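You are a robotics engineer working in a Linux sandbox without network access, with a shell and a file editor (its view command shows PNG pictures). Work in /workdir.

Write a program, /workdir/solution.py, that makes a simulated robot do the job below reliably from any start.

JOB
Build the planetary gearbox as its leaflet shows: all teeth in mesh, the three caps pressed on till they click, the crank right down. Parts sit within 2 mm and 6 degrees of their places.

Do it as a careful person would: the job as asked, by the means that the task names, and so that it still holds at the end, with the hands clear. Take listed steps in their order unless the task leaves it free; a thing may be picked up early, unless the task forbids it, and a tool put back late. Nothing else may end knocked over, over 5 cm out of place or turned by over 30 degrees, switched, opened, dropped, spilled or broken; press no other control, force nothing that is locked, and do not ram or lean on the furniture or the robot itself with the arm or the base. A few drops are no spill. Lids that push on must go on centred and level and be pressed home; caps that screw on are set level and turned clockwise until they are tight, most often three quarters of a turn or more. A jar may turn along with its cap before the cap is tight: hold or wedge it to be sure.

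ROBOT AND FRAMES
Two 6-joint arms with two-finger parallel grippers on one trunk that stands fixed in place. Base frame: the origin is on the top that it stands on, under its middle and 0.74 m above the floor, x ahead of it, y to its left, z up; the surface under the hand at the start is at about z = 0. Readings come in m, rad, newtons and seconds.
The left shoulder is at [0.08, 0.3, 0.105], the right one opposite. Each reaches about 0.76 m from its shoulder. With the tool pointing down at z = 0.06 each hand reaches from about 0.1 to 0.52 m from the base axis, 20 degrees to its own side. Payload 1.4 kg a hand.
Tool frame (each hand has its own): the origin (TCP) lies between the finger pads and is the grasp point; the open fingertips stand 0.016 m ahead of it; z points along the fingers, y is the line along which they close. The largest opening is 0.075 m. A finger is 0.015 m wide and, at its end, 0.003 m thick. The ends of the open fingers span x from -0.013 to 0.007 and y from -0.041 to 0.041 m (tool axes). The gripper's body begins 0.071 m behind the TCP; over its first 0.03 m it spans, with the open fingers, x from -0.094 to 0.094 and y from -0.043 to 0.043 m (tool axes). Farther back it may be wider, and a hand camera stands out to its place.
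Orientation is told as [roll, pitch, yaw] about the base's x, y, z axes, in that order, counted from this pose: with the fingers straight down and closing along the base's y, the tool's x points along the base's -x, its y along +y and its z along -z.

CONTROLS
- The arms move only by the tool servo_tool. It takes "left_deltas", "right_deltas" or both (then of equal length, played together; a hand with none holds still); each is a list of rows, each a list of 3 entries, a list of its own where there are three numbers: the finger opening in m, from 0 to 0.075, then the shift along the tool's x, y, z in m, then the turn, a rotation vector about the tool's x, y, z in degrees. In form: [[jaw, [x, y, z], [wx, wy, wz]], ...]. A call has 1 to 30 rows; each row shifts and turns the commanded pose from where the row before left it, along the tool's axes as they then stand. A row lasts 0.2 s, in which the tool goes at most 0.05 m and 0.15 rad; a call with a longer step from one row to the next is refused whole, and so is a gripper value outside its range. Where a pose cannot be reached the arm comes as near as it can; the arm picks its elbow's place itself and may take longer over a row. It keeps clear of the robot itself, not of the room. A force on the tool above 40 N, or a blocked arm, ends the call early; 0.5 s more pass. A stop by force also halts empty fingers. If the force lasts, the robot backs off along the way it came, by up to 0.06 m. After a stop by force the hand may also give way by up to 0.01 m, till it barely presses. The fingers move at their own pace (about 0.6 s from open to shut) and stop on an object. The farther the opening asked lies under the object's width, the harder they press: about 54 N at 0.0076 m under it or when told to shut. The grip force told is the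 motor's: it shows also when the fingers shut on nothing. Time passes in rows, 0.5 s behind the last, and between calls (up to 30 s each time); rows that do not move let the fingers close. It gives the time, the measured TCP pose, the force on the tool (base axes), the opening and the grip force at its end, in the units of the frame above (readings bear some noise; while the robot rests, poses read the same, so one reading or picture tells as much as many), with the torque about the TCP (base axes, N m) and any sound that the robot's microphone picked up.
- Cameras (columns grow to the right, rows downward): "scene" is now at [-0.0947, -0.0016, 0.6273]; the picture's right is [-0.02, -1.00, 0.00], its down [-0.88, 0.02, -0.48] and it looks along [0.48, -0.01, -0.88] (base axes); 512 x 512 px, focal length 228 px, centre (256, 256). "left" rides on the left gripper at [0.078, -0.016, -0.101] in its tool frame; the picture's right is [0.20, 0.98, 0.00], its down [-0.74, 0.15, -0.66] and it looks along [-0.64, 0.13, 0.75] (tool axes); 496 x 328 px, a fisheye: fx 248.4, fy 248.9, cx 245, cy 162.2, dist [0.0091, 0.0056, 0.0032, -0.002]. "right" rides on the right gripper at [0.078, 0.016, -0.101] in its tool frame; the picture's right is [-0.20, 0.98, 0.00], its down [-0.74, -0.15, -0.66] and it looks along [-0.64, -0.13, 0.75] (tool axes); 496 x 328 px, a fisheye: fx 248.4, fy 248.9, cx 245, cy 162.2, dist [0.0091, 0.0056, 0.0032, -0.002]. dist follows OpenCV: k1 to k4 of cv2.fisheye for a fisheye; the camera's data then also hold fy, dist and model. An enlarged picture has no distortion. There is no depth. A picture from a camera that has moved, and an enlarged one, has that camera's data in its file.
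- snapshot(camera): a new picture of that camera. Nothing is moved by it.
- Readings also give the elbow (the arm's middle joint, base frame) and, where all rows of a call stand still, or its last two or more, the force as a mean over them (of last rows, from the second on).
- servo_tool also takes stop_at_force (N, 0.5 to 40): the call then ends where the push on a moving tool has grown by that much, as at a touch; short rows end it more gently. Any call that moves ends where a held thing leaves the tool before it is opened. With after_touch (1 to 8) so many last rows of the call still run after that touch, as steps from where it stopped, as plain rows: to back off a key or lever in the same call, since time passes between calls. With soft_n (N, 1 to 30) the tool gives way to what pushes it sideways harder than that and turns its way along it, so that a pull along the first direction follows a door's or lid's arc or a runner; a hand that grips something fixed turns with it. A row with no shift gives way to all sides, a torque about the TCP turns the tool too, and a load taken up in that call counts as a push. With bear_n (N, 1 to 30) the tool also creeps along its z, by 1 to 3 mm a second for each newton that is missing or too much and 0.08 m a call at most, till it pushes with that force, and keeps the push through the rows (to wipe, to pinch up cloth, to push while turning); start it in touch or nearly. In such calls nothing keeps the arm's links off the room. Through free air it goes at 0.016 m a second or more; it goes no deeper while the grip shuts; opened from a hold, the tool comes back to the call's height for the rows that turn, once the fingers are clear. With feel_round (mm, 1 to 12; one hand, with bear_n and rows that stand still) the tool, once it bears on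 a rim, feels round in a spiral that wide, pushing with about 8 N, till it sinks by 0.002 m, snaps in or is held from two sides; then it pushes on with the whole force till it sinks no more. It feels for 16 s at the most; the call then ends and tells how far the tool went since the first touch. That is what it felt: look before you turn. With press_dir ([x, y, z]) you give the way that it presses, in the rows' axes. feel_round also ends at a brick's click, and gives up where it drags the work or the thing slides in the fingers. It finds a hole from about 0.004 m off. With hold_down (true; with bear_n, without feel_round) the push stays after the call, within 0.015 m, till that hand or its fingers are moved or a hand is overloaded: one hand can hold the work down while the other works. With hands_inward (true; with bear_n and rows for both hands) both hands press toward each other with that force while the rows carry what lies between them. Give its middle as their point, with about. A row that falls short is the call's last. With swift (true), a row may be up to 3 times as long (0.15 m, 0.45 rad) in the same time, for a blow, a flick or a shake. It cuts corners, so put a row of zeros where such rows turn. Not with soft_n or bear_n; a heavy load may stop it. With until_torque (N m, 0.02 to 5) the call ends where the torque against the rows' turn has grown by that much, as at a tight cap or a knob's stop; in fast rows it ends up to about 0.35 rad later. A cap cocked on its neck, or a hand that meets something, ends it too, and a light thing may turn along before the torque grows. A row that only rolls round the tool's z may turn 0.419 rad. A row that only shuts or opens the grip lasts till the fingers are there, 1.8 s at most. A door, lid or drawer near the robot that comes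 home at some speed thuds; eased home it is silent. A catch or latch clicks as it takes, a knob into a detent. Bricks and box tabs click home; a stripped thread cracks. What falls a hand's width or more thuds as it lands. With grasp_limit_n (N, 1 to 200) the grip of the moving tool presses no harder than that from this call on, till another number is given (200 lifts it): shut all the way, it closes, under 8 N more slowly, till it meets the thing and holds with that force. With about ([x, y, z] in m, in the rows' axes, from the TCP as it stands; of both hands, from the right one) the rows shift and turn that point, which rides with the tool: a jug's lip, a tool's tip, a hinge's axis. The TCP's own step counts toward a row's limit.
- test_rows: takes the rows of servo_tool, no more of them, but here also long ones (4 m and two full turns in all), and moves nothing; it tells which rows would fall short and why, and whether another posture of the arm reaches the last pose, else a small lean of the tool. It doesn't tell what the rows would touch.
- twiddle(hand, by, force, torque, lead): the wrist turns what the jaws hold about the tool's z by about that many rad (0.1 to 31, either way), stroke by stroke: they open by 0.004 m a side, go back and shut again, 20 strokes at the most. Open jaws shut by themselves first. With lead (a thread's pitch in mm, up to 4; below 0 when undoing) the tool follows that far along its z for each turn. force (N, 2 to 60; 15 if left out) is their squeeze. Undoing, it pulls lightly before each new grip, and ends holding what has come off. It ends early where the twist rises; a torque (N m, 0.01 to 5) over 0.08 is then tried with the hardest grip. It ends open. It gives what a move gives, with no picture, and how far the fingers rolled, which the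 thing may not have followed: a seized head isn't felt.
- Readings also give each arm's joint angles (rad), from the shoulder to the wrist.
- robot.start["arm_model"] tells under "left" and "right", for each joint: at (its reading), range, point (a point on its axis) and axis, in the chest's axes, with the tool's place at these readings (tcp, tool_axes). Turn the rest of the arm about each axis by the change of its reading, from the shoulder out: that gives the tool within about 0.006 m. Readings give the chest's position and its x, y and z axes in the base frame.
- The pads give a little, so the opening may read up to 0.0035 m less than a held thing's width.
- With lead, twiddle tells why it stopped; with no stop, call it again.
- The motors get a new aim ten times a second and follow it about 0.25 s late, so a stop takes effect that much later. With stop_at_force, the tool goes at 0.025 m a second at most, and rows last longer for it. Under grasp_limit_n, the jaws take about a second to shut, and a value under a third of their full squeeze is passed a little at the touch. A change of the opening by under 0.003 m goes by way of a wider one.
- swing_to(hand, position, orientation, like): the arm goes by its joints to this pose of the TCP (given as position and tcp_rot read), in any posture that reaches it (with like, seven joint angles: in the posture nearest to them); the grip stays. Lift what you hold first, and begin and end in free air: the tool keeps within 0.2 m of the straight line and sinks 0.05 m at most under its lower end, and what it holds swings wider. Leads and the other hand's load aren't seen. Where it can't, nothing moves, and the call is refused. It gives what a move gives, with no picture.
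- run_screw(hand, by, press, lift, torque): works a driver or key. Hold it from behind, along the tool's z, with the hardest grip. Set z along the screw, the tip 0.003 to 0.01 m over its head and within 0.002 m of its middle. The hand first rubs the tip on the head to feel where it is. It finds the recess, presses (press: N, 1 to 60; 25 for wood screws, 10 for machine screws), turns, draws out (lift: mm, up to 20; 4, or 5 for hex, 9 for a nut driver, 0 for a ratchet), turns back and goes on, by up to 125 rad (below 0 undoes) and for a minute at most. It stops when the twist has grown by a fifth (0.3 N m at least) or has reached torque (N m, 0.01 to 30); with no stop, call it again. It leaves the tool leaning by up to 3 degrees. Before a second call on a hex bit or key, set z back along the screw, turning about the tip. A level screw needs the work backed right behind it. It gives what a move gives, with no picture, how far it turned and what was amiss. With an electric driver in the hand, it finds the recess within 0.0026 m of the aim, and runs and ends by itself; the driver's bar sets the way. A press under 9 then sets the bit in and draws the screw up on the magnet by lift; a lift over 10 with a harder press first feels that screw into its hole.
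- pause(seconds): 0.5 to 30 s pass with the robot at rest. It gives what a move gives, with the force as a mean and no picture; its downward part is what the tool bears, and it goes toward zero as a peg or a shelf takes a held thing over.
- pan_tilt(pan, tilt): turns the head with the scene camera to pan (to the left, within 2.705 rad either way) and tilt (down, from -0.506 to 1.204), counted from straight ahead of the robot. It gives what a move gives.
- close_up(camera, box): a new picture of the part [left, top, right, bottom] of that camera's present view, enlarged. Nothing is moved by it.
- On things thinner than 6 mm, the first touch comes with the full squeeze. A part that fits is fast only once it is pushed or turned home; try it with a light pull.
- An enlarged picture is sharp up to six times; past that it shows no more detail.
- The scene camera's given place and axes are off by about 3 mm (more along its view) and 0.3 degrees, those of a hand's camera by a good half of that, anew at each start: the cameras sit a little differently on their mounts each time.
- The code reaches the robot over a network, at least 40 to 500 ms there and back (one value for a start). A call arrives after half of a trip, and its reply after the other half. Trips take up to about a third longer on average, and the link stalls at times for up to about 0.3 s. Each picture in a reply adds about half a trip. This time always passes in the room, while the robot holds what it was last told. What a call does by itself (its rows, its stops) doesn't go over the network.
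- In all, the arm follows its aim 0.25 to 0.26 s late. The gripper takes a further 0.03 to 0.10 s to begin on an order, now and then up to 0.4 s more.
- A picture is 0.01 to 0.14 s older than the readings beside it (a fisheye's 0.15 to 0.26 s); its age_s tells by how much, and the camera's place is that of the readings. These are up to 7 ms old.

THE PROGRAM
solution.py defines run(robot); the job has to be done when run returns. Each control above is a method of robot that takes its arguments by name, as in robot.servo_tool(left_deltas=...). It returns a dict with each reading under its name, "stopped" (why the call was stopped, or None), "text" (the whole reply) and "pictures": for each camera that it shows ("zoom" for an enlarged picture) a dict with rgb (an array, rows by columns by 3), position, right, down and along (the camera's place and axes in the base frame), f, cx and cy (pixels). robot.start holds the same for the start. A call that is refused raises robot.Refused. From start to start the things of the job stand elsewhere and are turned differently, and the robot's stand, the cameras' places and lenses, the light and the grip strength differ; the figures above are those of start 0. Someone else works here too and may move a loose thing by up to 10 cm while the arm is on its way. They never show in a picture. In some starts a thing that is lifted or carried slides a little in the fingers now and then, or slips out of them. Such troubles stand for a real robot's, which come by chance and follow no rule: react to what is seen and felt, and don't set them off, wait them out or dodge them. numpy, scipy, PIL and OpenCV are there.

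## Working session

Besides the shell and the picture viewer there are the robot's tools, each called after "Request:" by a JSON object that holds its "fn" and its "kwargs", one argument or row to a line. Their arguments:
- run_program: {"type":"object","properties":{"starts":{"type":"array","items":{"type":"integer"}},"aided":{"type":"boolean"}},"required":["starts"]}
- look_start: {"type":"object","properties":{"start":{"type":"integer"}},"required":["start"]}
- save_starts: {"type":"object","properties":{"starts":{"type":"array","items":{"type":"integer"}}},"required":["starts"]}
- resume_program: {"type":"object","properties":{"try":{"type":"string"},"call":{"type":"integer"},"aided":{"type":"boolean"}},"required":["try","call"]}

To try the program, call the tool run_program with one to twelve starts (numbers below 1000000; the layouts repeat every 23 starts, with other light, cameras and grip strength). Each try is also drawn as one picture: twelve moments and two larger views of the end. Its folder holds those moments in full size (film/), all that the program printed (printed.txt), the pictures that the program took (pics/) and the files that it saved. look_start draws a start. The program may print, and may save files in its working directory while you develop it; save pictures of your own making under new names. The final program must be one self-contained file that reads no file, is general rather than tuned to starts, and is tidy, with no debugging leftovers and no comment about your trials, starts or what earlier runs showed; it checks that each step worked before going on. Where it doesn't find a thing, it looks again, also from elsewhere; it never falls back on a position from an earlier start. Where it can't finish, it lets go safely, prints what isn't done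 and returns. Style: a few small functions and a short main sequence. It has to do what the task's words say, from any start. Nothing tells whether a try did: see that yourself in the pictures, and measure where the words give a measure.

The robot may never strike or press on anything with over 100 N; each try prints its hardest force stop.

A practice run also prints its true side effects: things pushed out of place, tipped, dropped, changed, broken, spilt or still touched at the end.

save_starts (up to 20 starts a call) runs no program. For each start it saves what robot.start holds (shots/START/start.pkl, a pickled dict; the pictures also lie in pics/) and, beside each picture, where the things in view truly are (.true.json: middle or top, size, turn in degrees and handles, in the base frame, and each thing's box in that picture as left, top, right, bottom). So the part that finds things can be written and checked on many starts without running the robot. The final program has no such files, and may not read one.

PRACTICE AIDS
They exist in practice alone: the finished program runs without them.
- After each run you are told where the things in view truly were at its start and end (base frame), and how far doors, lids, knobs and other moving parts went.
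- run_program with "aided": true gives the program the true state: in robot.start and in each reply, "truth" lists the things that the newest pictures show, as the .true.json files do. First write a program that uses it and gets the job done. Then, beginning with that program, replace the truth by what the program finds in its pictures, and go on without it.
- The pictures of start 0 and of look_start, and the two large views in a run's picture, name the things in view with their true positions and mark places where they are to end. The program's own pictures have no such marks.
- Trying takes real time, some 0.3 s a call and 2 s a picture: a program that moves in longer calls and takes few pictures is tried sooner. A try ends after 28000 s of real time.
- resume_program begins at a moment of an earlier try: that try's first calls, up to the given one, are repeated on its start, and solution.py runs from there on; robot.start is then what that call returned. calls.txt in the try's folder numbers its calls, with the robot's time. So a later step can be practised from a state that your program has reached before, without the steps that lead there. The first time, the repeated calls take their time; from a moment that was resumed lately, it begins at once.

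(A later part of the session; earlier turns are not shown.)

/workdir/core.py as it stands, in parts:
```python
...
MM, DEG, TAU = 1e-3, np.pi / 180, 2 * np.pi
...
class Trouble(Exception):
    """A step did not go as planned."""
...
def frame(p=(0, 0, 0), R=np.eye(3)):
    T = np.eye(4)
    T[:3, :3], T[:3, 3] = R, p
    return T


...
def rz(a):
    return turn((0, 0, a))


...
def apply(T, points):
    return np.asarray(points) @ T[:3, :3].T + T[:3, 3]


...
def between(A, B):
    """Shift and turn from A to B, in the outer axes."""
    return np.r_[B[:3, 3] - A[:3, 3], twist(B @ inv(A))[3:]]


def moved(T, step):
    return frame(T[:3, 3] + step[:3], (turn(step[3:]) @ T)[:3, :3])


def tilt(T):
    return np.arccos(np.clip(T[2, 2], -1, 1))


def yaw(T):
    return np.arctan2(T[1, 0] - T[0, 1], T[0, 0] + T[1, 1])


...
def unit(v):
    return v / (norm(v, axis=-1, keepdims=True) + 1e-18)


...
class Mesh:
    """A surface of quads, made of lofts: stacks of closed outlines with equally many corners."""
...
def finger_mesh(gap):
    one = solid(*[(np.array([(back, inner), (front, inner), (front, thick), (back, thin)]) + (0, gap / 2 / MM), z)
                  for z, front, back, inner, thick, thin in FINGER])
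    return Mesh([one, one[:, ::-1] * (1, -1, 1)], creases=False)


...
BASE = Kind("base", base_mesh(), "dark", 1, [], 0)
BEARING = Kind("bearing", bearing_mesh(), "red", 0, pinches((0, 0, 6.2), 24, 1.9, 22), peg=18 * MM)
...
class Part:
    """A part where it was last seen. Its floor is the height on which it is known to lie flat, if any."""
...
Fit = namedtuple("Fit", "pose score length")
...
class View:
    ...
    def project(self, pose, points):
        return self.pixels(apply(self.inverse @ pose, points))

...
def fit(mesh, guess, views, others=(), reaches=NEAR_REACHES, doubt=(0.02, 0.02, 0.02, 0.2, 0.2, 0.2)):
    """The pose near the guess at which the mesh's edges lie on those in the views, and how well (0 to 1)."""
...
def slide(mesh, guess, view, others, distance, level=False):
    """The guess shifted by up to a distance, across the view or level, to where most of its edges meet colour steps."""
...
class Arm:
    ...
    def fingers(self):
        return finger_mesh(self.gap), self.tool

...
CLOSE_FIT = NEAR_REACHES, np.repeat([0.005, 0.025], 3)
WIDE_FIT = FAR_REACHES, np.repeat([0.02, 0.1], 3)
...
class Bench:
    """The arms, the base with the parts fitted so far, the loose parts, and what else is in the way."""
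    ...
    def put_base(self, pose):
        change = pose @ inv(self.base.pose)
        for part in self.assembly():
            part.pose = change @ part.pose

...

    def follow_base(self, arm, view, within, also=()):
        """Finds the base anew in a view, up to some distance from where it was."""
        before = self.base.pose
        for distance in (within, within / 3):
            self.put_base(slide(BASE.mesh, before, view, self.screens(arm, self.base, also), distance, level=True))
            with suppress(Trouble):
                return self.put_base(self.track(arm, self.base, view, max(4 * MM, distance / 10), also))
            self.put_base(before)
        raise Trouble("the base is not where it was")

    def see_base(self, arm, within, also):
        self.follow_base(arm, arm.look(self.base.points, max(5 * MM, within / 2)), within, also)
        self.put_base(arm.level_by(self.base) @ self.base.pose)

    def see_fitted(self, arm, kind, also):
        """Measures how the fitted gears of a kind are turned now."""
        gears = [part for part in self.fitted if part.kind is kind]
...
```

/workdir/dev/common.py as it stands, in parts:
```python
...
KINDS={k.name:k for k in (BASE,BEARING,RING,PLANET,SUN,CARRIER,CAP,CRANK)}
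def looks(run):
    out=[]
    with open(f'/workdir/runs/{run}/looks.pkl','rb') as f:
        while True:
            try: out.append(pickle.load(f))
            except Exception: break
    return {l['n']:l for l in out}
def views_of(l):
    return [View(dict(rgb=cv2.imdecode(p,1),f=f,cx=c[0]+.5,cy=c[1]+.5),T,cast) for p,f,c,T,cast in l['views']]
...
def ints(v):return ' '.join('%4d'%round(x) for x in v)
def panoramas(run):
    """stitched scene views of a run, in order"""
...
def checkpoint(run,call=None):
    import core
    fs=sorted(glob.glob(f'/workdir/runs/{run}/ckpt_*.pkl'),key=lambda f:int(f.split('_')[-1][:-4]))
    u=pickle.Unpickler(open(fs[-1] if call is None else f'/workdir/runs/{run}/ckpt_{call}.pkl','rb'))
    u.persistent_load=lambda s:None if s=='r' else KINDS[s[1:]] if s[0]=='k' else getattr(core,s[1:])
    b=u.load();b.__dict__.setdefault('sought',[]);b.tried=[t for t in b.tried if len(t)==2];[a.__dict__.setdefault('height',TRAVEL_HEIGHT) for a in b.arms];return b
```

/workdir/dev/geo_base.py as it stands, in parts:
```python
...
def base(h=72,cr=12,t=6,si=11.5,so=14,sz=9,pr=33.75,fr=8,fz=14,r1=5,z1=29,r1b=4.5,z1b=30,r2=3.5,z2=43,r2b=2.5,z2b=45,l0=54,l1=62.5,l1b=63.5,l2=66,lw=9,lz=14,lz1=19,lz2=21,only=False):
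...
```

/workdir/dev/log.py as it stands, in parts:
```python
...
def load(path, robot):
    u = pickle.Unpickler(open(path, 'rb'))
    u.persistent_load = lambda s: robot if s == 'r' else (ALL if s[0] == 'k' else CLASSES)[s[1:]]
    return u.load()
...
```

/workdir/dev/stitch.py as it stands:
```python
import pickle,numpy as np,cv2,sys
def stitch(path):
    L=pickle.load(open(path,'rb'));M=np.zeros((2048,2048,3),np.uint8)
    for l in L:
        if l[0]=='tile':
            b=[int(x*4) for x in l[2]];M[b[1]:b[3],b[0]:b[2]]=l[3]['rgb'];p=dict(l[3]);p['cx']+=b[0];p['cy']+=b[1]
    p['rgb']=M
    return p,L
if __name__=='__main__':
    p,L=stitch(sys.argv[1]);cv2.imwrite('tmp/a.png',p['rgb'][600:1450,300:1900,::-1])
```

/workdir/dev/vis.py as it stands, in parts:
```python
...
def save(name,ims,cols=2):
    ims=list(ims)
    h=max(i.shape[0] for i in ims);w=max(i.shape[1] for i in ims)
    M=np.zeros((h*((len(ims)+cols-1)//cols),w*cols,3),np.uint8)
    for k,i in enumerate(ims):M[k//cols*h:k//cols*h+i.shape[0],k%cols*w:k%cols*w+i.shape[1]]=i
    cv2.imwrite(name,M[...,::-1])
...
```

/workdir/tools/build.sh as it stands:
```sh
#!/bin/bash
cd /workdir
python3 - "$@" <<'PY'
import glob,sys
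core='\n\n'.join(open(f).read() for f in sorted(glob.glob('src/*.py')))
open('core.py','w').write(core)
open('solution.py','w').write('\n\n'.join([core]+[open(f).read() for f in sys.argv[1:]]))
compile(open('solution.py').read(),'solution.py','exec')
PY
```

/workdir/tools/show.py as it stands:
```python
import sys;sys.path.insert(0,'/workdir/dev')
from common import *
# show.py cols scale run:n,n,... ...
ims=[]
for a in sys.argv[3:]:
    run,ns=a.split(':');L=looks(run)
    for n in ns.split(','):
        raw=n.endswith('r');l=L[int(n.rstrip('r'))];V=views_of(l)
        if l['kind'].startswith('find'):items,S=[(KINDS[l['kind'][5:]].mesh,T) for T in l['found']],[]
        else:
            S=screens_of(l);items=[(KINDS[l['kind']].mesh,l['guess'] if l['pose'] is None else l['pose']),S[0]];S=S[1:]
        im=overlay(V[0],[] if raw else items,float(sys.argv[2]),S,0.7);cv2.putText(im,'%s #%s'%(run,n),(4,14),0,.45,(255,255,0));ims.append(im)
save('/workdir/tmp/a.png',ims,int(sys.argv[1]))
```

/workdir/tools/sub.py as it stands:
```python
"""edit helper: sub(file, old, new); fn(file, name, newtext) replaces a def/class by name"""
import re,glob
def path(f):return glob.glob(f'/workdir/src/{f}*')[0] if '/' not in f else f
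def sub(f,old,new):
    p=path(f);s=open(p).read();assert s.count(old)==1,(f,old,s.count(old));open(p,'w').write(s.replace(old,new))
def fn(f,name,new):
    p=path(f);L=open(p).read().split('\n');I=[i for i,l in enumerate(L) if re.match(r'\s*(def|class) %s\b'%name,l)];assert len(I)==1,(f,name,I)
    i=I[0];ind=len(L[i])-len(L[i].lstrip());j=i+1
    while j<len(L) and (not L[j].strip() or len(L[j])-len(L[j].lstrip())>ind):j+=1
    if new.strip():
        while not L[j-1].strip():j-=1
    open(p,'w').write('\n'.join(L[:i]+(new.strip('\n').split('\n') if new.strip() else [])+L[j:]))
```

View /workdir/tmp/a.png

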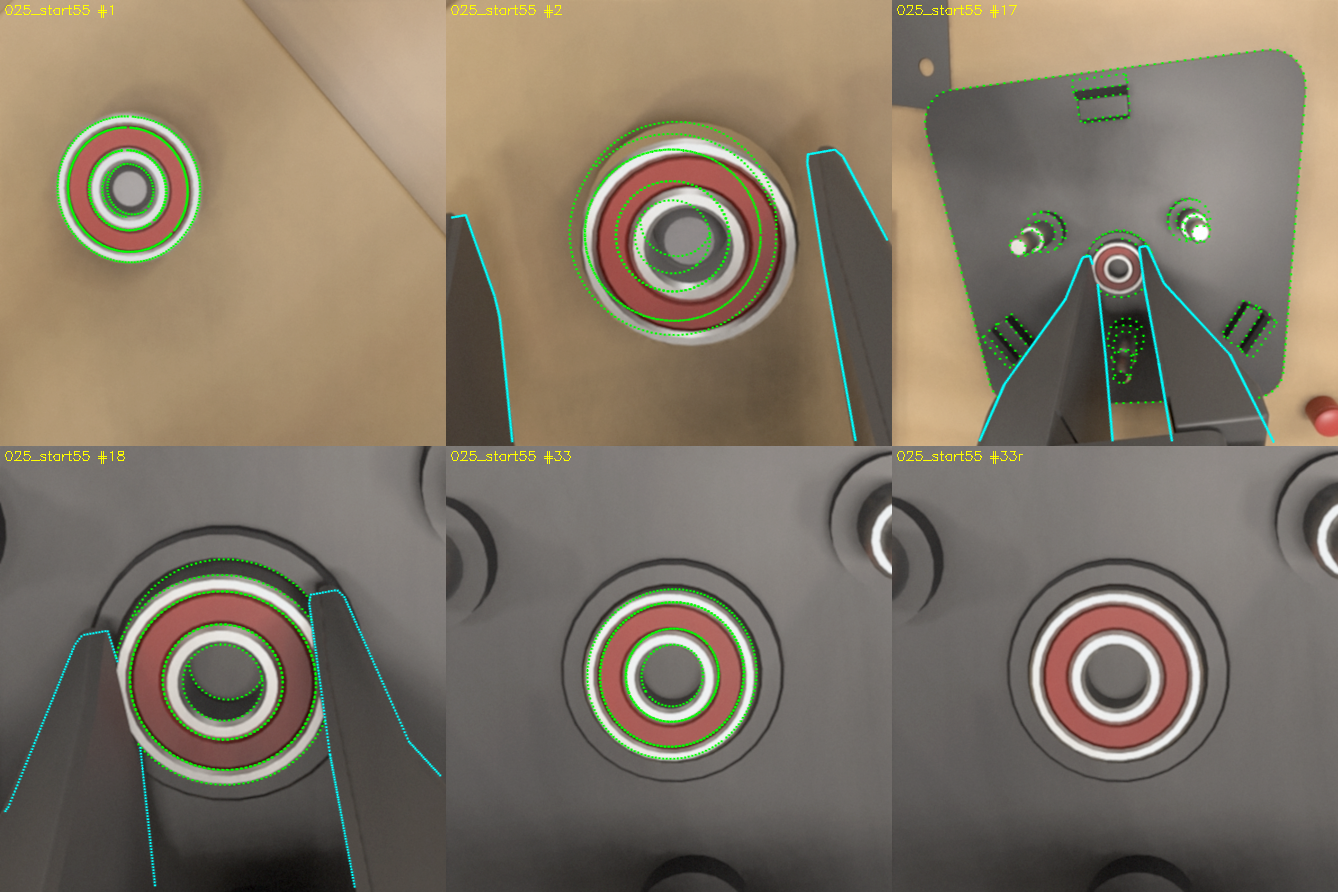

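```bash
cd /workdir && cat src/20_meshes.py; cat dev/t8.py
```

```text
# ---------------------------------------------------------------- meshes

class Mesh:
    """A surface of quads, made of lofts: stacks of closed outlines with equally many corners."""

    def __init__(self, lofts, creases=True):
        quads, edges, nv, nq = [], [], 0, 0
        for m, n, _ in map(np.shape, lofts):
            v, q = nv + np.arange(m * n).reshape(m, n), nq + np.arange((m - 1) * n).reshape(m - 1, n)
            w = np.roll(v, -1, 1)
            quads.append(np.stack([v[:-1], w[:-1], w[1:], v[1:]], -1).reshape(-1, 4))
            edges.append(np.stack([v[1:-1], w[1:-1], q[:-1], q[1:]], -1).reshape(-1, 4))
            edges.append(np.stack([v[:-1], v[1:], q, np.roll(q, 1, 1)], -1).reshape(-1, 4))
            nv, nq = nv + v.size, nq + q.size
        self.vertices = np.vstack([L.reshape(-1, 3) for L in lofts])
        self.edges, self.quads = np.vstack(edges), self.vertices[np.vstack(quads)]
        across = np.cross(self.quads[:, 2] - self.quads[:, 0], self.quads[:, 3] - self.quads[:, 1])
        self.middles, self.normals, self.areas = self.quads.mean(1), unit(across), norm(across, axis=1)
        self.sharp = creases & ((self.normals[self.edges[:, 2]] * self.normals[self.edges[:, 3]]).sum(1) < 0.6)

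    def scatter(self, count):
        """Points spread over the surface."""
        chance = np.random.default_rng(0)
        a, b, c, d = chance.choice(self.quads, count, p=self.areas / self.areas.sum()).transpose(1, 0, 2)
        s, t = chance.random((2, count, 1))
        return (a + s * (b - a)) * (1 - t) + (d + s * (c - d)) * t

    def facing(self, T):
        """Which quads face the camera; T is the mesh's pose in the camera's axes."""
        return ((inv(T)[:3, 3] - self.middles) * self.normals).sum(1) > 0

    def hides(self, T, points):
        """Which of the points (camera axes) lie behind the mesh."""
        front = self.facing(T)
        quads, normals = apply(T, self.quads[front]), self.normals[front] @ T[:3, :3].T
        near = (points - 0.4 * MM * unit(points)).astype(np.float32)
        hidden = near @ normals.T.astype(np.float32) < np.float32((quads.mean(1) * normals).sum(1) - 0.03 * MM)
        for i in range(4):
            hidden &= near @ unit(np.cross(quads[:, i], quads[:, i - 1])).T.astype(np.float32) >= 0
        return hidden.any(1)

    def outline(self, pose, view, others=(), count=700):
        """Points (mesh axes) on the edges that a view shows, their normals in the picture and their spacing."""
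        T = view.inverse @ pose
        left, right = self.facing(T)[self.edges[:, 2:]].T
        ends = view.project(pose, self.vertices)[self.edges[:, :2]]
        inside = ((ends.max(1) > 0) & (ends.min(1) < len(view.rgb))).all(1) & view.covers(ends, -1500).all(1)
        shown = ((left != right) | (left & self.sharp)) & inside
        along = ends[shown, 1] - ends[shown, 0]
        way = np.r_[0, np.cumsum(norm(along, axis=1))]
        spacing = max(1.5, way[-1] / count)
        i, t = np.divmod(np.interp(np.arange(0.5, way[-1], spacing), way, np.arange(len(way))), 1)
        i = i.astype(int)
        first, last = self.vertices[self.edges[shown, :2][i].T]
        points, rim = first + t[:, None] * (last - first), (left != right)[shown][i]
        uv = view.project(pose, points)
        keep = view.covers(uv, 5)
        for mesh, where in [(self, pose), *others]:
            keep[keep] = ~mesh.hides(view.inverse @ where, apply(T, points[keep]))
        keep &= rim | (KDTree(uv[keep & rim]).query(uv)[0] > 3.5)
        return points[keep], unit(along[i[keep]])[:, ::-1] * (1, -1), spacing


def arc(radius, first, last, count, at=(0, 0)):
    angles = np.linspace(first, last, count) * DEG
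    return radius * np.c_[np.cos(angles), np.sin(angles)] + at


def loft(sections):
    """Sections are (outline, height), in millimetres."""
    return np.array([np.c_[xy, np.full(len(xy), z)] for xy, z in sections]) * MM


def lathe(profile, sides=48, at=(0, 0)):
    return loft([(arc(r, 0, 360, sides + 1, at)[:-1], z) for r, z in profile])


def solid(*sections):
    (bottom, low), (top, high) = sections[0], sections[-1]
    return loft([(0 * bottom + bottom.mean(0), low), *sections, (0 * top + top.mean(0), high)])


def mirrored(*half):
    return np.vstack([np.multiply(half, (1.0, -1.0)), half[::-1]])


def around(piece, count, first=0.0):
    return [apply(rz(first + k * TAU / count), piece) for k in range(count)]


def teeth(count, full, thin, low):
    full, thin = mirrored(*full), mirrored(*thin)
    return around(solid((thin, low), (full, low + 1.85), (full, low + 12.15), (thin, low + 14)), count)


def base_mesh():
    plate = np.vstack([arc(14.1, 0, 90, 9, (57.9, 57.9)) @ rz(-k * TAU / 4)[:2, :2] for k in range(4)])
    seat = lathe([(15, 8.5), (14.45, 8.5), (14.45, 11.3), (11.45, 11.3), (11.45, 8.5), (11, 8.5)])
    post = lathe([(9, 8.5), (8, 8.5), (8, 16), (5, 16), (5, 30), (4.33, 31), (3.4, 31), (3.4, 43.6), (2.43, 45),
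                  (0, 45)], 24, (33.75, 0))
    ledge, wall, lip = (mirrored((a, 9), (b, 9)) for a, b in ((55.9, 62.4), (62.4, 67), (63.95, 67)))
    return Mesh([solid((plate, 2.1), (plate, 8.5)), seat, *around(post, 3, TAU / 4),
                 *around(solid((ledge, 8.5), (ledge, 16)), 3, -TAU / 4),
                 *around(solid((wall, 8.5), (wall, 19.8), (lip, 22.1)), 3, -TAU / 4)])


def bearing_mesh():
    return Mesh([lathe([(5, 0.2), (11, 0.2), (11, 7), (9.37, 7), (9.37, 6.95), (6.04, 6.95), (6.04, 7), (4, 7), (4, 0.2),
                        (5, 0.2)])])


def ring_mesh():
    return Mesh([lathe([(57, 0), (61.8, 0), (61.8, 14), (55.64, 14), (55.64, 0), (57, 0)], 84),
                 *teeth(42, [(50.96, 0.93), (55.6, 3.37)], [(52.13, 0.34), (55.6, 1.3)], 0)])


def planet_mesh():
    return Mesh([lathe([(7, 0), (15.7, 0), (15.7, 14), (5.84, 14), (5.84, 0), (7, 0)], 30),
                 *teeth(15, [(15.4, 1.98), (18.2, 2.04), (21.06, 0.59)], [(15.4, 0.68), (17.5, 0.62), (19.74, 0.2)], 0)])


def sun_mesh():
    return Mesh([lathe([(0, 0), (2.7, 0), (3.7, 1), (3.7, 6.85), (11.88, 6.85), (11.88, 20.85), (9.03, 20.85),
                        (9.03, 40.7), (8, 42.1), (0, 42.1)], 36),
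                 lathe([(7.1, 42.1), (6.96, 42.1), (6.96, 52), (5.44, 54), (0, 54)], 6),
                 *teeth(12, [(11.6, 1.76), (14.5, 2.01), (17.29, 0.54)], [(11.6, 0.6), (14, 0.58), (16, 0.19)], 6.85)])


def carrier_mesh():
    third = np.vstack([arc(9, 0, 180, 13, (0, 51.9)), arc(18, 120, 180, 9)])
    shape = np.vstack([third @ rz(-k * TAU / 3)[:2, :2] for k in range(3)])
    return Mesh([solid((shape, 0), (shape, 4.5)), lathe([(10, 4.5), (9.45, 4.5), (9.45, 0)]),
                 *around(lathe([(4.5, 4.5), (3.8, 4.5), (3.8, 0)], 24, (33.75, 0)), 3, TAU / 4)])


def cap_mesh():
    return Mesh([lathe([(0, 8.7), (3.85, 8.7), (3.85, 0), (8, 0), (8, 11.58), (7, 12.13), (0, 13)])])


def crank_mesh():
    shape = np.vstack([arc(9, -85.2, 85.2, 17, (48, 0)), arc(13, 85.2, 274.8, 25)])
    return Mesh([solid((shape, 0), (shape, 9.4)), lathe([(8, 9.4), (7.5, 9.4), (7.5, 0)], 6),
                 lathe([(6.65, 9.4), (7.94, 30.1), (6.56, 32.3), (0, 32.3)], 32, (48, 0))])


# Sections of a finger in the tool's axes (mm): z, front, back, inner face, outer face in front and at the back.
FINGER = np.array([[-71, 6.5, -80, 4, 25, 15], [-43.3, 6.5, -55.7, 2.66, 21.24, 12], [-9.7, 6.6, -26.4, 0.6, 7.23, 6.5],
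                   [13.7, 6.6, -5.5, -0.14, 3.29, 2.8], [15.2, 6.6, -3.75, 0.05, 2.65, 2.4],
                   [15.7, 4.15, -2.85, 0.26, 1.8, 1.8]])


def finger_mesh(gap):
    one = solid(*[(np.array([(back, inner), (front, inner), (front, thick), (back, thin)]) + (0, gap / 2 / MM), z)
                  for z, front, back, inner, thick, thin in FINGER])
    return Mesh([one, one[:, ::-1] * (1, -1, 1)], creases=False)
import sys;sys.path.insert(0,'/workdir/dev')
from common import *
import core,types
def retrack(l,guess=None,within=None):
    part=Part(KINDS[l['kind']],l['guess'] if guess is None else guess);b=types.SimpleNamespace(screens=lambda *a:screens_of(l),hold=l['within']==6*MM and l['kind']!='base' and types.SimpleNamespace(part=part));arm=types.SimpleNamespace(tool=l['tool'])
    sc=[];f0=core.fit
    def f(*a,**k):r=f0(*a,**k);sc.append(r);return r
    core.fit=f
    try:T=Bench.track(b,arm,part,views_of(l)[0],within or l['within'])
    except Trouble:T=None
    core.fit=f0
    return T,max([r.score for r in sc if T is None or r.pose is T]),len(sc)
if __name__=='__main__':
  for a in sys.argv[1:]:
    run,ns=a.split(':');L=looks(run);hand=ns.endswith('h');a,b=map(int,ns.rstrip('h').split('-'))
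    l=L[a];T=l['found'][0] if 'found' in l else l['pose'];kind=l['kind'].replace('find ','');tool=l.get('tool')
    for n in range(a+('found' in l),b+1):
        l=L[n]
        if l['kind']!=kind:continue
        g=l['tool']@inv(tool)@T if hand else T
        U,s,k=retrack(l,g)
        if U is None:print(n,'fail %.2f'%s);continue
        d=between(g,U);print(n,d[:3]*1e3,d[3:]/DEG,'s%.2f n%d'%(s,k),'old %.2f'%l['score'],'tilt %.1f'%(tilt(U)/DEG));T=U;tool=l['tool']
```

```bash
cd /workdir && export OMP_NUM_THREADS=1 OPENBLAS_NUM_THREADS=1 && cat > dev/t26.py <<'E'
from common import *
ims=[]
for run,ns in [('025_start55',(2,6,18,33)),('025_start46',(3,)),('025_start47',(3,)),('025_start53',(3,)),('025_start56',(3,)),('025_start71',(3,)),('025_start72',(3,)),('025_start74',(3,)),('025_start80',(3,))]:
    L=looks(run)
    for n in ns:
        l=L[n];V=views_of(l)[0];T=l.get('guess',None)
        if T is None:T=l['found'][0]
        if l.get('pose') is not None:T=l['pose']
        uv=V.project(T,BEARING.points);c=(uv.min(0)+uv.max(0))/2;h=(uv.max(0)-uv.min(0)).max()*.62
        M=np.array([[180/h,0,180-c[0]*180/h],[0,180/h,180-c[1]*180/h]])
        ims.append(cv2.warpAffine((255*(V.rgb/255)**.7).astype(np.uint8),M,(360,360),flags=cv2.INTER_CUBIC))
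save('/workdir/tmp/a.png',ims,4)
E
python3 dev/t26.py
```

```text
(no output)
```

View /workdir/tmp/a.png

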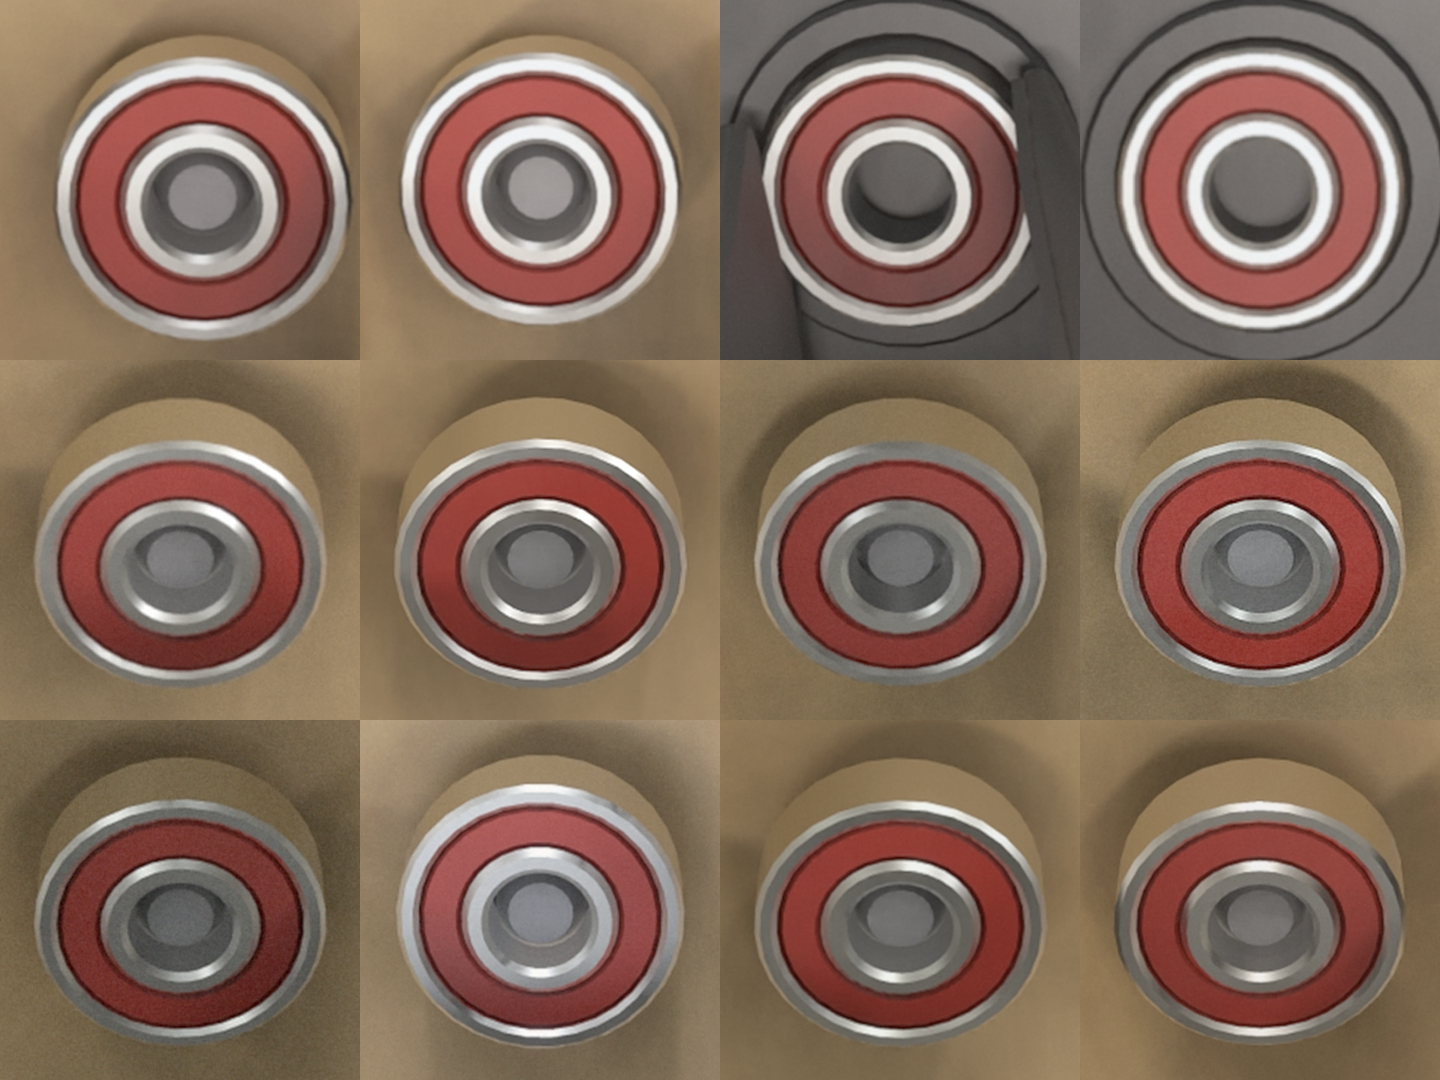

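```bash
cd /workdir && grep -n "^[0-9]\|TROUBLE" runs/025_start56/dev.txt | cut -c1-150 | tail -32; awk '/^9 cap/{f=1} f' runs/025_start56/dev.txt | cut -c1-150 | head -40
```

```text
2:0 bearing call 17 t17 cpu21
15:1 ring gear call 74 t138 cpu24
27:2 planet gear call 127 t229 cpu28
42:3 planet gear call 190 t318 cpu32
56:4 planet gear call 247 t399 cpu36
70:5 sun gear call 305 t487 cpu40
77:5 sun gear call 342 t573 cpu53
86:TROUBLE the sun gear is not in the hand #119 call 382 check<take<take
88:5 sun gear call 397 t652 cpu72
93:5 sun gear call 424 t740 cpu80
105:6 carrier call 481 t831 cpu85
114:TROUBLE the base is not where it was #155 call 517 follow_base<see_base<see_both<bring<deliver
116:6 carrier call 531 t913 cpu94
129:6 carrier call 588 t1023 cpu98
146:7 cap call 658 t1121 cpu103
162:8 cap call 727 t1220 cpu108
176:9 cap call 792 t1336 cpu111
181:TROUBLE the cap has tipped #245 call 810 take<take
183:9 cap call 824 t1380 cpu120
192:TROUBLE the base is not where it was #256 call 870 follow_base<see_base<see_both<bring<deliver
194:9 cap call 884 t1486 cpu132
195:TROUBLE the base is not where it was #260 call 892 follow_base<see_base<see_both<bring<deliver
197:9 cap call 907 t1535 cpu136
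198:TROUBLE the base is not where it was #263 call 910 follow_base<see_base<see_both<is_threaded
200:9 cap call 922 t1548 cpu140
201:9 cap call 936 t1605 cpu149
206:TROUBLE the base is not where it was #273 call 962 follow_base<see_base<see_both<bring<deliver
9 cap call 792 t1336 cpu111
   find #242 cap ['490.6 26.6 -1.3 t0 s1.02']
  take left 490.6 26.6 -1.3 tilt 0 lean 30 off -0.0 0.4 -0.4 -5.7 0.0 0.2 bias -0.7 -3.9 3.0 0.6 2.7 -0.1
   reach #243 [-11.5 0.7 -10.5 | 0.8 6.6 -0.6] F 0.7 0.0 0.6 g28.6 s 0.58 0.81
   reach #244 [-11.7 2.3 -9.5 | 0.6 5.0 -0.5] F -1.9 2.2 -0.4 g28.6 s 0.54 0.81
TROUBLE the cap has tipped #245 call 810 take<take
  survey call 824 ['base 232 48 t0', 'cap 475 31 t0', 'cran 414 -51 t0']
9 cap call 824 t1380 cpu120
   find #246 cap ['442.3 18.1 2.2 t1 s0.92']
  take right 442.3 18.1 2.2 tilt 1 lean 20 off 0.6 -2.5 5.1 -0.4 -1.6 1.6 bias 2.6 -1.3 -2.8 1.5 0.7 -0.2
   reach #247 [-1.2 -1.7 -11.4 | 0.2 1.4 -0.1] F 1.4 0.7 0.1 g27.9 s 0.61 0.81
   reach #248 [-4.0 -0.5 -13.9 | -0.7 -0.5 0.3] F 1.5 -0.4 -1.0 g27.9 s 0.70 0.81
   reach #249 [-1.4 0.0 -1.1 | 0.1 -0.3 0.1] F -2.6 -0.8 -0.4 g27.9 s 0.63 0.81
   reach #250 [-0.7 0.1 -1.0 | -0.0 0.0 -0.2] F -1.9 0.1 0.1 g27.9 s 0.64 0.81
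   reach #251 [0.4 -0.2 1.6 | -0.1 0.5 0.0] F 1.2 0.8 0.0 g27.9 s 0.71 0.81
   reach #252 [-4.2 0.6 -0.4 | -0.1 -2.0 -0.0] F -0.6 -1.1 -0.4 g27.9 s 0.60 0.81
TROUBLE the base is not where it was #256 call 870 follow_base<see_base<see_both<bring<deliver
  survey call 884 ['base 232 48 t0', 'cran 414 -51 t0']
9 cap call 884 t1486 cpu132
TROUBLE the base is not where it was #260 call 892 follow_base<see_base<see_both<bring<deliver
  survey call 907 ['base 232 48 t0', 'cran 414 -51 t0']
9 cap call 907 t1535 cpu136
TROUBLE the base is not where it was #263 call 910 follow_base<see_base<see_both<is_threaded
  survey call 922 ['base 232 48 t0', 'cran 414 -51 t0']
9 cap call 922 t1548 cpu140
9 cap call 936 t1605 cpu149
   find #265 cap ['159.6 -79.1 -7.4 t0 s1.05']
  take right 159.6 -79.1 -7.4 tilt 0 lean 10 off 0.6 -2.5 5.1 -0.4 -1.6 1.6 bias 2.5 0.2 2.9 -2.4 0.2 -0.2
   reach #266 [-4.4 -0.4 -13.0 | 0.1 -0.6 0.1] F 0.5 0.6 0.9 g27.9 s 0.81 0.00
   reach #267 [0.2 -0.2 1.0 | 0.1 0.0 -0.0] F -0.5 0.7 0.6 g27.9 s 0.75 0.00
TROUBLE the base is not where it was #273 call 962 follow_base<see_base<see_both<bring<deliver
END call 977 cpu163
```

```bash
cd /workdir && export OMP_NUM_THREADS=1 OPENBLAS_NUM_THREADS=1 && python3 tools/show.py 3 0.9 025_start56:155,254,256,260,273,245 && python3 dev/t8.py 025_start56:155-155 2>&1 | tail -1; python3 - <<'E'
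import sys;sys.path.insert(0,'/workdir/dev')
from common import *
L=looks('025_start56')
for n in (153,155,254,256,258,260,263,271,273):
    l=L[n];print(n,l['kind'],l['side'],'%.2f'%l['score'],l['within'],l['guess'][:3,3]*1e3,'tilt %.1f yaw %.1f'%(tilt(l['guess'])/DEG,yaw(l['guess'])/DEG), None if l['pose'] is None else (l['pose'][:3,3]*1e3,'tilt %.1f yaw %.1f'%(tilt(l['pose'])/DEG,yaw(l['pose'])/DEG)))
E
```

```text
155 fail 0.29
153 carrier right 0.90 0.006 [254.46  35.09  89.3 ] tilt 0.3 yaw 85.4 (array([254.45,  35.07,  89.39]), 'tilt 0.3 yaw 85.5')
155 base right 0.29 0.004 [240.93  58.62   0.08] tilt 0.0 yaw -34.6 None
254 cap right 0.82 0.006 [236.36   4.82  79.5 ] tilt 0.5 yaw 40.7 (array([235.6 ,   5.06,  79.68]), 'tilt 0.5 yaw 40.8')
256 base right 0.41 0.004 [226.11  47.39   0.  ] tilt 0.0 yaw -33.9 None
258 cap right 0.82 0.006 [238.77   6.23  80.76] tilt 0.2 yaw 41.1 (array([238.17,   6.59,  80.75]), 'tilt 0.2 yaw 41.0')
260 base right 0.43 0.004 [225.29  44.89   0.  ] tilt 0.0 yaw -33.9 None
263 base right 0.00 0.004 [226.13  43.22  -0.  ] tilt 0.0 yaw -33.9 None
271 cap right 0.82 0.006 [238.51  15.79  52.52] tilt 0.4 yaw -19.2 (array([238.33,  15.81,  53.09]), 'tilt 0.2 yaw -19.3')
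273 base right 0.40 0.004 [222.96  48.27  -0.83] tilt 0.2 yaw -34.3 None
```

View /workdir/tmp/a.png

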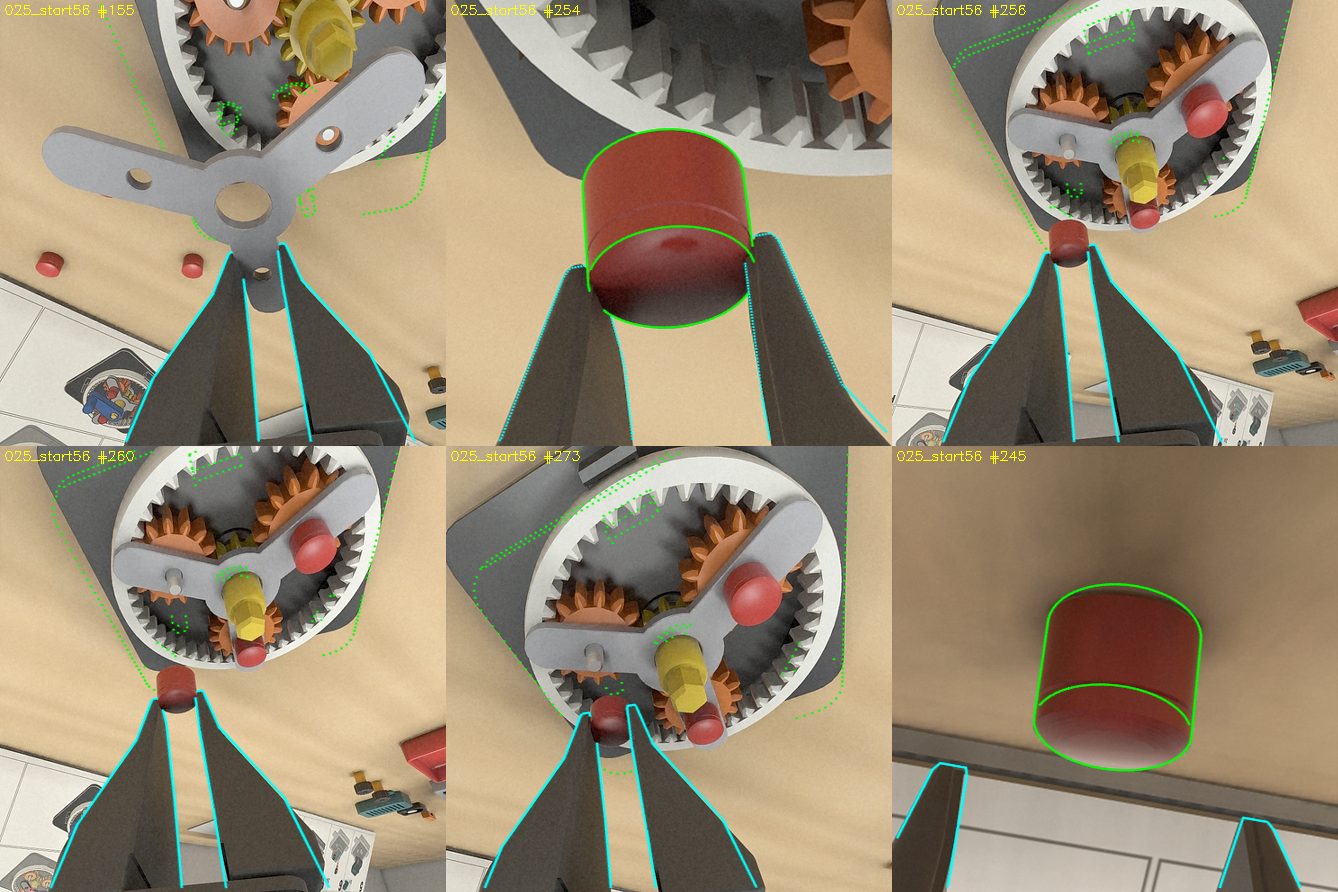

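```bash
cd /workdir && export OMP_NUM_THREADS=1 OPENBLAS_NUM_THREADS=1 && cat > dev/t27.py <<'E'
# follow_base stress
from common import *
import core,types,os
def bench_of(l,guess):
    b=Bench.__new__(Bench);b.hold=None;b.base=Part(BASE,l['guess']);O=[Part(KINDS[n],T) for n,T in l['others']]
    b.fitted=O[1:];b.put_base(guess)
    arm=types.SimpleNamespace(tool=l['tool'],fingers=lambda:(finger_mesh(l['gap']),l['tool']))
    return b,arm,O[:1]
if not os.path.exists('/workdir/tmp/base_looks.pkl'):
    S=[];rng=np.random.default_rng(0)
    for r in sorted(glob.glob('/workdir/runs/02[45]_*')):
        r=r.split('/')[-1];L=[dict(l,run=r) for l in looks(r).values() if l['kind']=='base' and l['pose'] is not None and l['score']>.6]
        first=[l for l in L if l['within']>.0045];rest=[l for l in L if l['within']<.0045]
        S+=[first[i] for i in rng.permutation(len(first))[:4]]+[rest[i] for i in rng.permutation(len(rest))[:2]]
    pickle.dump(S,open('/workdir/tmp/base_looks.pkl','wb'))
if __name__=='__main__':
    S=pickle.load(open('/workdir/tmp/base_looks.pkl','rb'));big=sys.argv[1]=='big';rng=np.random.default_rng(1);bad=0;t=time.time();E=[]
    for l in S:
        d=rng.normal(size=6)*(np.r_[15*MM,15*MM,5*MM,2*DEG,2*DEG,4*DEG] if big else np.r_[1.5*MM,1.5*MM,MM,.3*DEG,.3*DEG,.7*DEG])
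        b,arm,also=bench_of(l,moved(l['pose'],d))
        try:b.follow_base(arm,views_of(l)[0],.05 if big else .006,also);e=between(l['pose'],b.base.pose)
        except Trouble:e=np.ones(6)
        if norm(e[:3])>MM or norm(e[3:])>.6*DEG:bad+=1;print(l['run'],l['n'],'step',l['step'],'s%.2f'%l['score'],ints(d[:3]*1e3),ints(d[3:]/DEG),'->','fail' if e[0]==1 else (e[:3]*1e3,e[3:]/DEG))
        else:E.append(e)
    print(bad,len(S),'%.2f s each'%((time.time()-t)/len(S)),np.std(E,0)*np.repeat([1e3,1/DEG],3),np.percentile([l['score'] for l in S],[0,5,50]))
E
(python3 dev/t27.py big | tail -40 | cut -c1-150); python3 dev/t27.py small
```

```text
024_start48 171 step 8 s0.74   23  -23  -12    1    5   -4 -> (array([ 0.55,  0.34, -0.06]), array([-0.47,  0.59, -0.19]))
024_start49 132 step 5 s0.68  -25   12   -3   -2    1    5 -> fail
024_start54 226 step 10 s0.77  -21   -3   -4    2    0    3 -> (array([-14.6 ,  -1.84,  -1.32]), array([ 4.96, -0.23,  0.16]))
025_start47 209 step 9 s0.62   17    4    1   -1    1   -9 -> (array([-0.57,  0.98, -1.  ]), array([0.58, 0.21, 0.02]))
025_start53 131 step 5 s0.82  -22  -30   -6   -1   -1    2 -> fail
025_start54 147 step 6 s0.81    6   28    3    2    0   -8 -> fail
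025_start56 158 step 6 s0.86  -13   11    9    1    1    7 -> (array([ 0.25,  0.12, -0.51]), array([ 0.29, -0.49,  0.25]))
025_start74 204 step 9 s0.93   -1  -27   -2   -4   -1   -9 -> (array([ 0.8 ,  0.92, -1.91]), array([-2.54, -0.39, -0.92]))
025_start75 228 step 10 s0.82   13    5    0   -2    1    7 -> fail
9 142 0.25 s each [0.06 0.06 0.1  0.1  0.08 0.03] [0.62 0.69 0.78]
0 142 0.15 s each [0.05 0.05 0.08 0.06 0.04 0.02] [0.62 0.69 0.78]
```

```bash
cd /workdir && export OMP_NUM_THREADS=1 OPENBLAS_NUM_THREADS=1 && python3 - <<'E'
import sys;sys.path.insert(0,'tools')
from sub import *
sub('20',"        self.vertices = np.vstack([L.reshape(-1, 3) for L in lofts])","        self.lofts, self.vertices = lofts, np.vstack([L.reshape(-1, 3) for L in lofts])")
fn('60','follow_base','''    def follow_base(self, arm, view, within, also=()):
        """Finds the base anew in a view: roughly by the bodies of all that is assembled, then by its own edges."""
        before, screens = self.base.pose, [arm.fingers(), *[(part.kind.mesh, part.pose) for part in also]]
        bodies = Mesh(BASE.mesh.lofts + [apply(inv(before) @ part.pose, part.kind.mesh.lofts[0]) for part in self.fitted])
        best = Fit(before, 0.5, 0.0)
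        for k, spin in enumerate(np.array([0, 0, 6, -6, 12, -12, 3, -3, 20, -20]) * DEG):
            guess = slide(bodies, before @ rz(spin), view, screens, within, level=True)
            self.put_base(fit(bodies, guess, [view], screens, *WIDE_FIT).pose if k or within > 0.01 else guess)
            found = fit(BASE.mesh, self.base.pose, [view], self.screens(arm, self.base, also), *CLOSE_FIT)
            best = max(best, found, key=lambda f: f.score)
            if k and best.score > 0.68:
                break
        self.put_base(best.pose)
        if not best.length:
            raise Trouble("the base is not where it was")
''')
E
tools/build.sh; (python3 dev/t27.py big | tail -40 | cut -c1-150); python3 dev/t27.py small
```

```text
0 142 0.20 s each [0.07 0.06 0.09 0.06 0.05 0.01] [0.62 0.69 0.78]
0 142 0.15 s each [0.05 0.05 0.09 0.06 0.05 0.01] [0.62 0.69 0.78]
```

```bash
cd /workdir && export OMP_NUM_THREADS=1 OPENBLAS_NUM_THREADS=1 && cat > dev/t28.py <<'E'
from t27 import *
sc=[];f0=core.fit
def f(m,*a,**k):
    r=f0(m,*a,**k)
    if m is BASE.mesh:sc.append(round(r.score,2))
    return r
core.fit=f
L=looks('025_start56')
for n in (154,255,259,262,272):
    l=L[n];b,arm,also=bench_of(l,frame((.232,.048,0))@rz(-34*DEG));sc.clear()
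    try:b.follow_base(arm,views_of(l)[0],.05,also)
    except Trouble:print('fail')
    print(n,b.base.pose[:3,3]*1e3,'%.1f %.1f'%(tilt(b.base.pose)/DEG,yaw(b.base.pose)/DEG),*sc)
for r in sorted(glob.glob('/workdir/runs/02[345]_*')):
    r=r.split('/')[-1]
    for l in looks(r).values():
        if l['kind']=='base' and l['pose'] is not None and l['score']<.58:
            b,arm,also=bench_of(l,l['guess']);sc.clear()
            with suppress(Trouble):b.follow_base(arm,views_of(l)[0],.05 if l['within']>.0045 else .006,also)
            print(r,l['n'],'%.2f'%l['score'],between(l['pose'],b.base.pose)[:3]*1e3,*sc)
V=panoramas('025_start56')[-1];rng=np.random.default_rng(0)
for k in range(8):
    b=checkpoint('025_start56');b.put_base(moved(b.base.pose,np.r_[unit(rng.normal(size=2))*.09,0,0,0,rng.normal()*.2]));sc.clear()
    with suppress(Trouble):b.follow_base(b.arms[0],V,.11)
    print(b.base.pose[:3,3]*1e3,'%.1f %.1f'%(tilt(b.base.pose)/DEG,yaw(b.base.pose)/DEG),*sc)
E
python3 dev/t28.py | cut -c1-140 | tail -50
```

```text
154 [208.49  34.5   -1.18] 0.9 -36.1 0.87 0.87
255 [213.63  33.68  -4.25] 0.5 -34.1 0.86 0.86
259 [213.73  32.78  -5.34] 0.5 -34.3 0.88 0.88
fail
262 [232.  48.  -0.] 0.0 -34.0 0.0 0.0 0.0 0.0 0.0 0.0 0.0 0.0 0.0 0.0
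272 [213.48  34.33  -0.94] 0.4 -33.8 0.76 0.76
023_start1 79 0.57 [-0.    0.34  0.23] 0.57 0.58 0.57 0.57 0.63 0.58 0.58 0.58 0.17 0.16
023_start1 85 0.58 [ 0.01 -0.02 -0.  ] 0.58 0.58 0.58 0.58 0.58 0.58 0.58 0.58 0.15 0.24
023_start1 225 0.51 [-0.03 -0.04 -0.01] 0.6 0.61 0.62 0.61 0.62 0.16 0.62 0.62 0.13 0.12
023_start26 100 0.58 [-0.04  0.03  0.  ] 0.55 0.55 0.55 0.55 0.55 0.55 0.55 0.55 0.14 0.17
023_start52 101 0.53 [-0.7  -0.21  0.34] 0.52 0.54 0.53 0.54 0.54 0.76
023_start52 103 0.53 [ 0.41  0.07 -0.25] 0.51 0.5 0.5 0.55 0.56 0.56 0.5 0.5 0.16 0.16
025_start56 270 0.46 [ -9.1  -13.5   -0.25] 0.8 0.8
025_start75 110 0.56 [ 0.01  0.03 -0.04] 0.55 0.58 0.58 0.57 0.58 0.58 0.57 0.58 0.15 0.15
[231.13  48.23  -1.48] 0.2 -33.9 0.88 0.88
[231.14  48.23  -1.48] 0.2 -33.9 0.88 0.88
[231.14  48.23  -1.51] 0.2 -33.9 0.88 0.88
[231.13  48.23  -1.48] 0.2 -33.9 0.88 0.88
[231.12  48.23  -1.45] 0.2 -33.9 0.89 0.89
[231.13  48.22  -1.47] 0.2 -33.9 0.88 0.88
[231.14  48.23  -1.49] 0.2 -33.9 0.88 0.88
[231.14  48.23  -1.49] 0.2 -33.9 0.88 0.88
```

```bash
cd /workdir && grep -B3 "TROUBLE" runs/025_start{53,54,71,73,74,75}/dev.txt | cut -c14-170 | sed 's/dev.txt//'
```

```text
t53/-3 planet gear call 188 t225 cpu25
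t53/-   find #65 planet gear ['145.9 -82.9 0.9 t1 s0.90']
t53/-  take right 145.7 -83.7 0.3 tilt 1 lean 0 off 0.6 -0.5 0.9 0.3 -1.5 -0.6 bias 0.0 -0.4 -3.7 3.4 1.3 0.8
t53/:TROUBLE the planet gear is not where it was #66 call 195 track<track<take<take

t54/-   reach #2 [0.0 1.1 -8.5 | 0.4 -0.9 0.2] F -0.3 -0.3 -1.3 g33.6 s 0.76 0.00
t54/-   reach #3 [-0.1 -0.2 -0.1 | 0.2 0.1 0.3] F -0.4 0.3 -0.3 g33.6 s 0.75 0.00
t54/-   call 32 t58 {'stopped': 'stopped in row 5 (right hand): the held thing left the tool; the commanded pose is now the measured one', 'stopped in
t54/:TROUBLE the right arm stopped: stopped in row 5 (right hand): the held thing left the tool; the commanded pose is now the measured one #3 call 32

t71/-4 planet gear call 262 t292 cpu29
t71/-   find #91 planet gear ['127.2 3.3 3.0 t1 s0.87']
t71/-  take right 128.0 5.1 0.7 tilt 1 lean 0 off -0.8 0.8 -0.3 -0.9 2.0 1.2 bias 3.9 -2.9 0.4 2.2 -0.6 -3.1
t71/:TROUBLE the planet gear is not where it was #92 call 269 track<track<take<take

t73/-   find #20 ring gear ['334.6 -30.5 0.1 t0 s0.81']
t73/-   find #21 ring gear ['330.4 -27.6 -0.8 t0 s0.84']
t73/-   find #22 ring gear ['333.4 -31.1 -0.0 t0 s0.82']
t73/:TROUBLE no hand gets above the ring gear #22 call 80 go_to

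t73/-3 planet gear call 199 t231 cpu36
t73/-   find #64 planet gear ['223.9 -84.9 0.4 t1 s0.89']
t73/-  take right 223.9 -84.9 0.4 tilt 1 lean 0 off -1.0 0.2 0.3 1.8 2.6 1.0 bias 0.4 -0.4 -4.4 1.5 -0.4 -1.4
t73/:TROUBLE the planet gear is not where it was #65 call 207 track<track<take<take

t74/-9 cap call 528 t598 cpu53
t74/-   find #184 cap ['404.4 92.1 -6.1 t1 s1.03']
t74/-  take left 401.7 94.4 -1.5 tilt 1 lean 0 off -2.1 -0.6 1.8 0.0 5.4 0.5 bias 3.8 -0.1 -4.8 4.7 1.6 -4.5
t74/:TROUBLE the cap is not where it was #185 call 535 track<track<take<take

t75/-9 cap call 566 t624 cpu54
t75/-   find #197 cap ['468.1 -122.6 2.4 t1 s1.04']
t75/-  take right 469.0 -121.9 0.4 tilt 0 lean 0 off -0.5 0.2 -0.0 -2.5 1.3 -0.3 bias -1.7 -1.3 -9.3 5.5 -5.0 1.3
t75/:TROUBLE the cap is not where it was #198 call 574 track<track<take<take
```

```bash
cd /workdir && export OMP_NUM_THREADS=1 OPENBLAS_NUM_THREADS=1 && python3 tools/show.py 3 0.6 025_start53:66 025_start71:92 025_start73:65 025_start74:185 025_start75:198 025_start56:119; sed -n 70,87p runs/025_start56/dev.txt | cut -c1-130
```

```text
5 sun gear call 305 t487 cpu40
   find #106 sun gear ['229.0 -320.8 14.0 t108 s0.73']
  take right 229.0 -320.8 14.0 tilt 108 lean 105 off 0.6 -4.0 7.6 -1.5 -1.5 -0.5 bias -0.3 -0.6 -0.3 -1.3 -0.2 0.2
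   reach #107 [4.1 -3.5 -42.4 | -0.1 -0.0 0.3] F 1.4 -2.1 0.3 g30.3 s 0.69 0.82
   reach #108 [1.7 -0.7 -33.5 | -0.2 -0.1 0.1] F -0.3 0.8 0.4 g30.3 s 0.71 0.82
   reach #109 [-1.3 1.1 2.4 | 0.0 0.0 -0.1] F 0.7 -0.6 -0.2 g30.3 s 0.68 0.82
   reach #110 [-0.6 0.5 -0.2 | 0.1 -0.1 0.2] F 0.2 -0.5 -1.2 g30.3 s 0.69 0.82
5 sun gear call 342 t573 cpu53
   find #113 sun gear ['176.6 -151.1 16.7 t109 s0.74']
  take right 176.6 -151.1 16.7 tilt 109 lean 75 off 0.6 -4.0 7.6 -1.5 -1.5 -0.5 bias -0.3 -1.0 -2.9 2.9 -0.9 0.8
   reach #114 [18.4 -2.3 -24.8 | 0.3 -3.4 0.2] F 0.6 0.7 0.5 g30.3 s 0.65 0.82
   reach #115 [22.1 -1.9 -31.9 | 0.3 -5.5 0.4] F 1.6 0.8 0.2 g30.3 s 0.64 0.82
   reach #116 [16.5 -1.6 -23.7 | -0.3 -1.3 -0.1] F 1.1 -1.5 19.9 g29.9 s 0.66 0.82
   reach #117 [16.4 -1.6 -23.7 | -0.4 -1.4 -0.2] F 1.4 -1.9 20.3 g29.9 s 0.68 0.82
   reach #118 [16.2 -1.4 -23.7 | -0.4 -1.3 -0.2] F 2.5 -0.8 20.8 g29.9 s 0.68 0.82
   reach #119 [16.3 -1.2 -23.9 | -0.4 -1.4 -0.2] F 1.6 -2.2 21.1 g29.9 s 0.68 0.82
TROUBLE the sun gear is not in the hand #119 call 382 check<take<take
  survey call 397 ['base 232 48 t0', 'sun  209 -109 t109', 'carr 347 -204 t0', 'cap 376 27 t0', 'cap 400 110 t0', 'cap 476 31 t0',
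```

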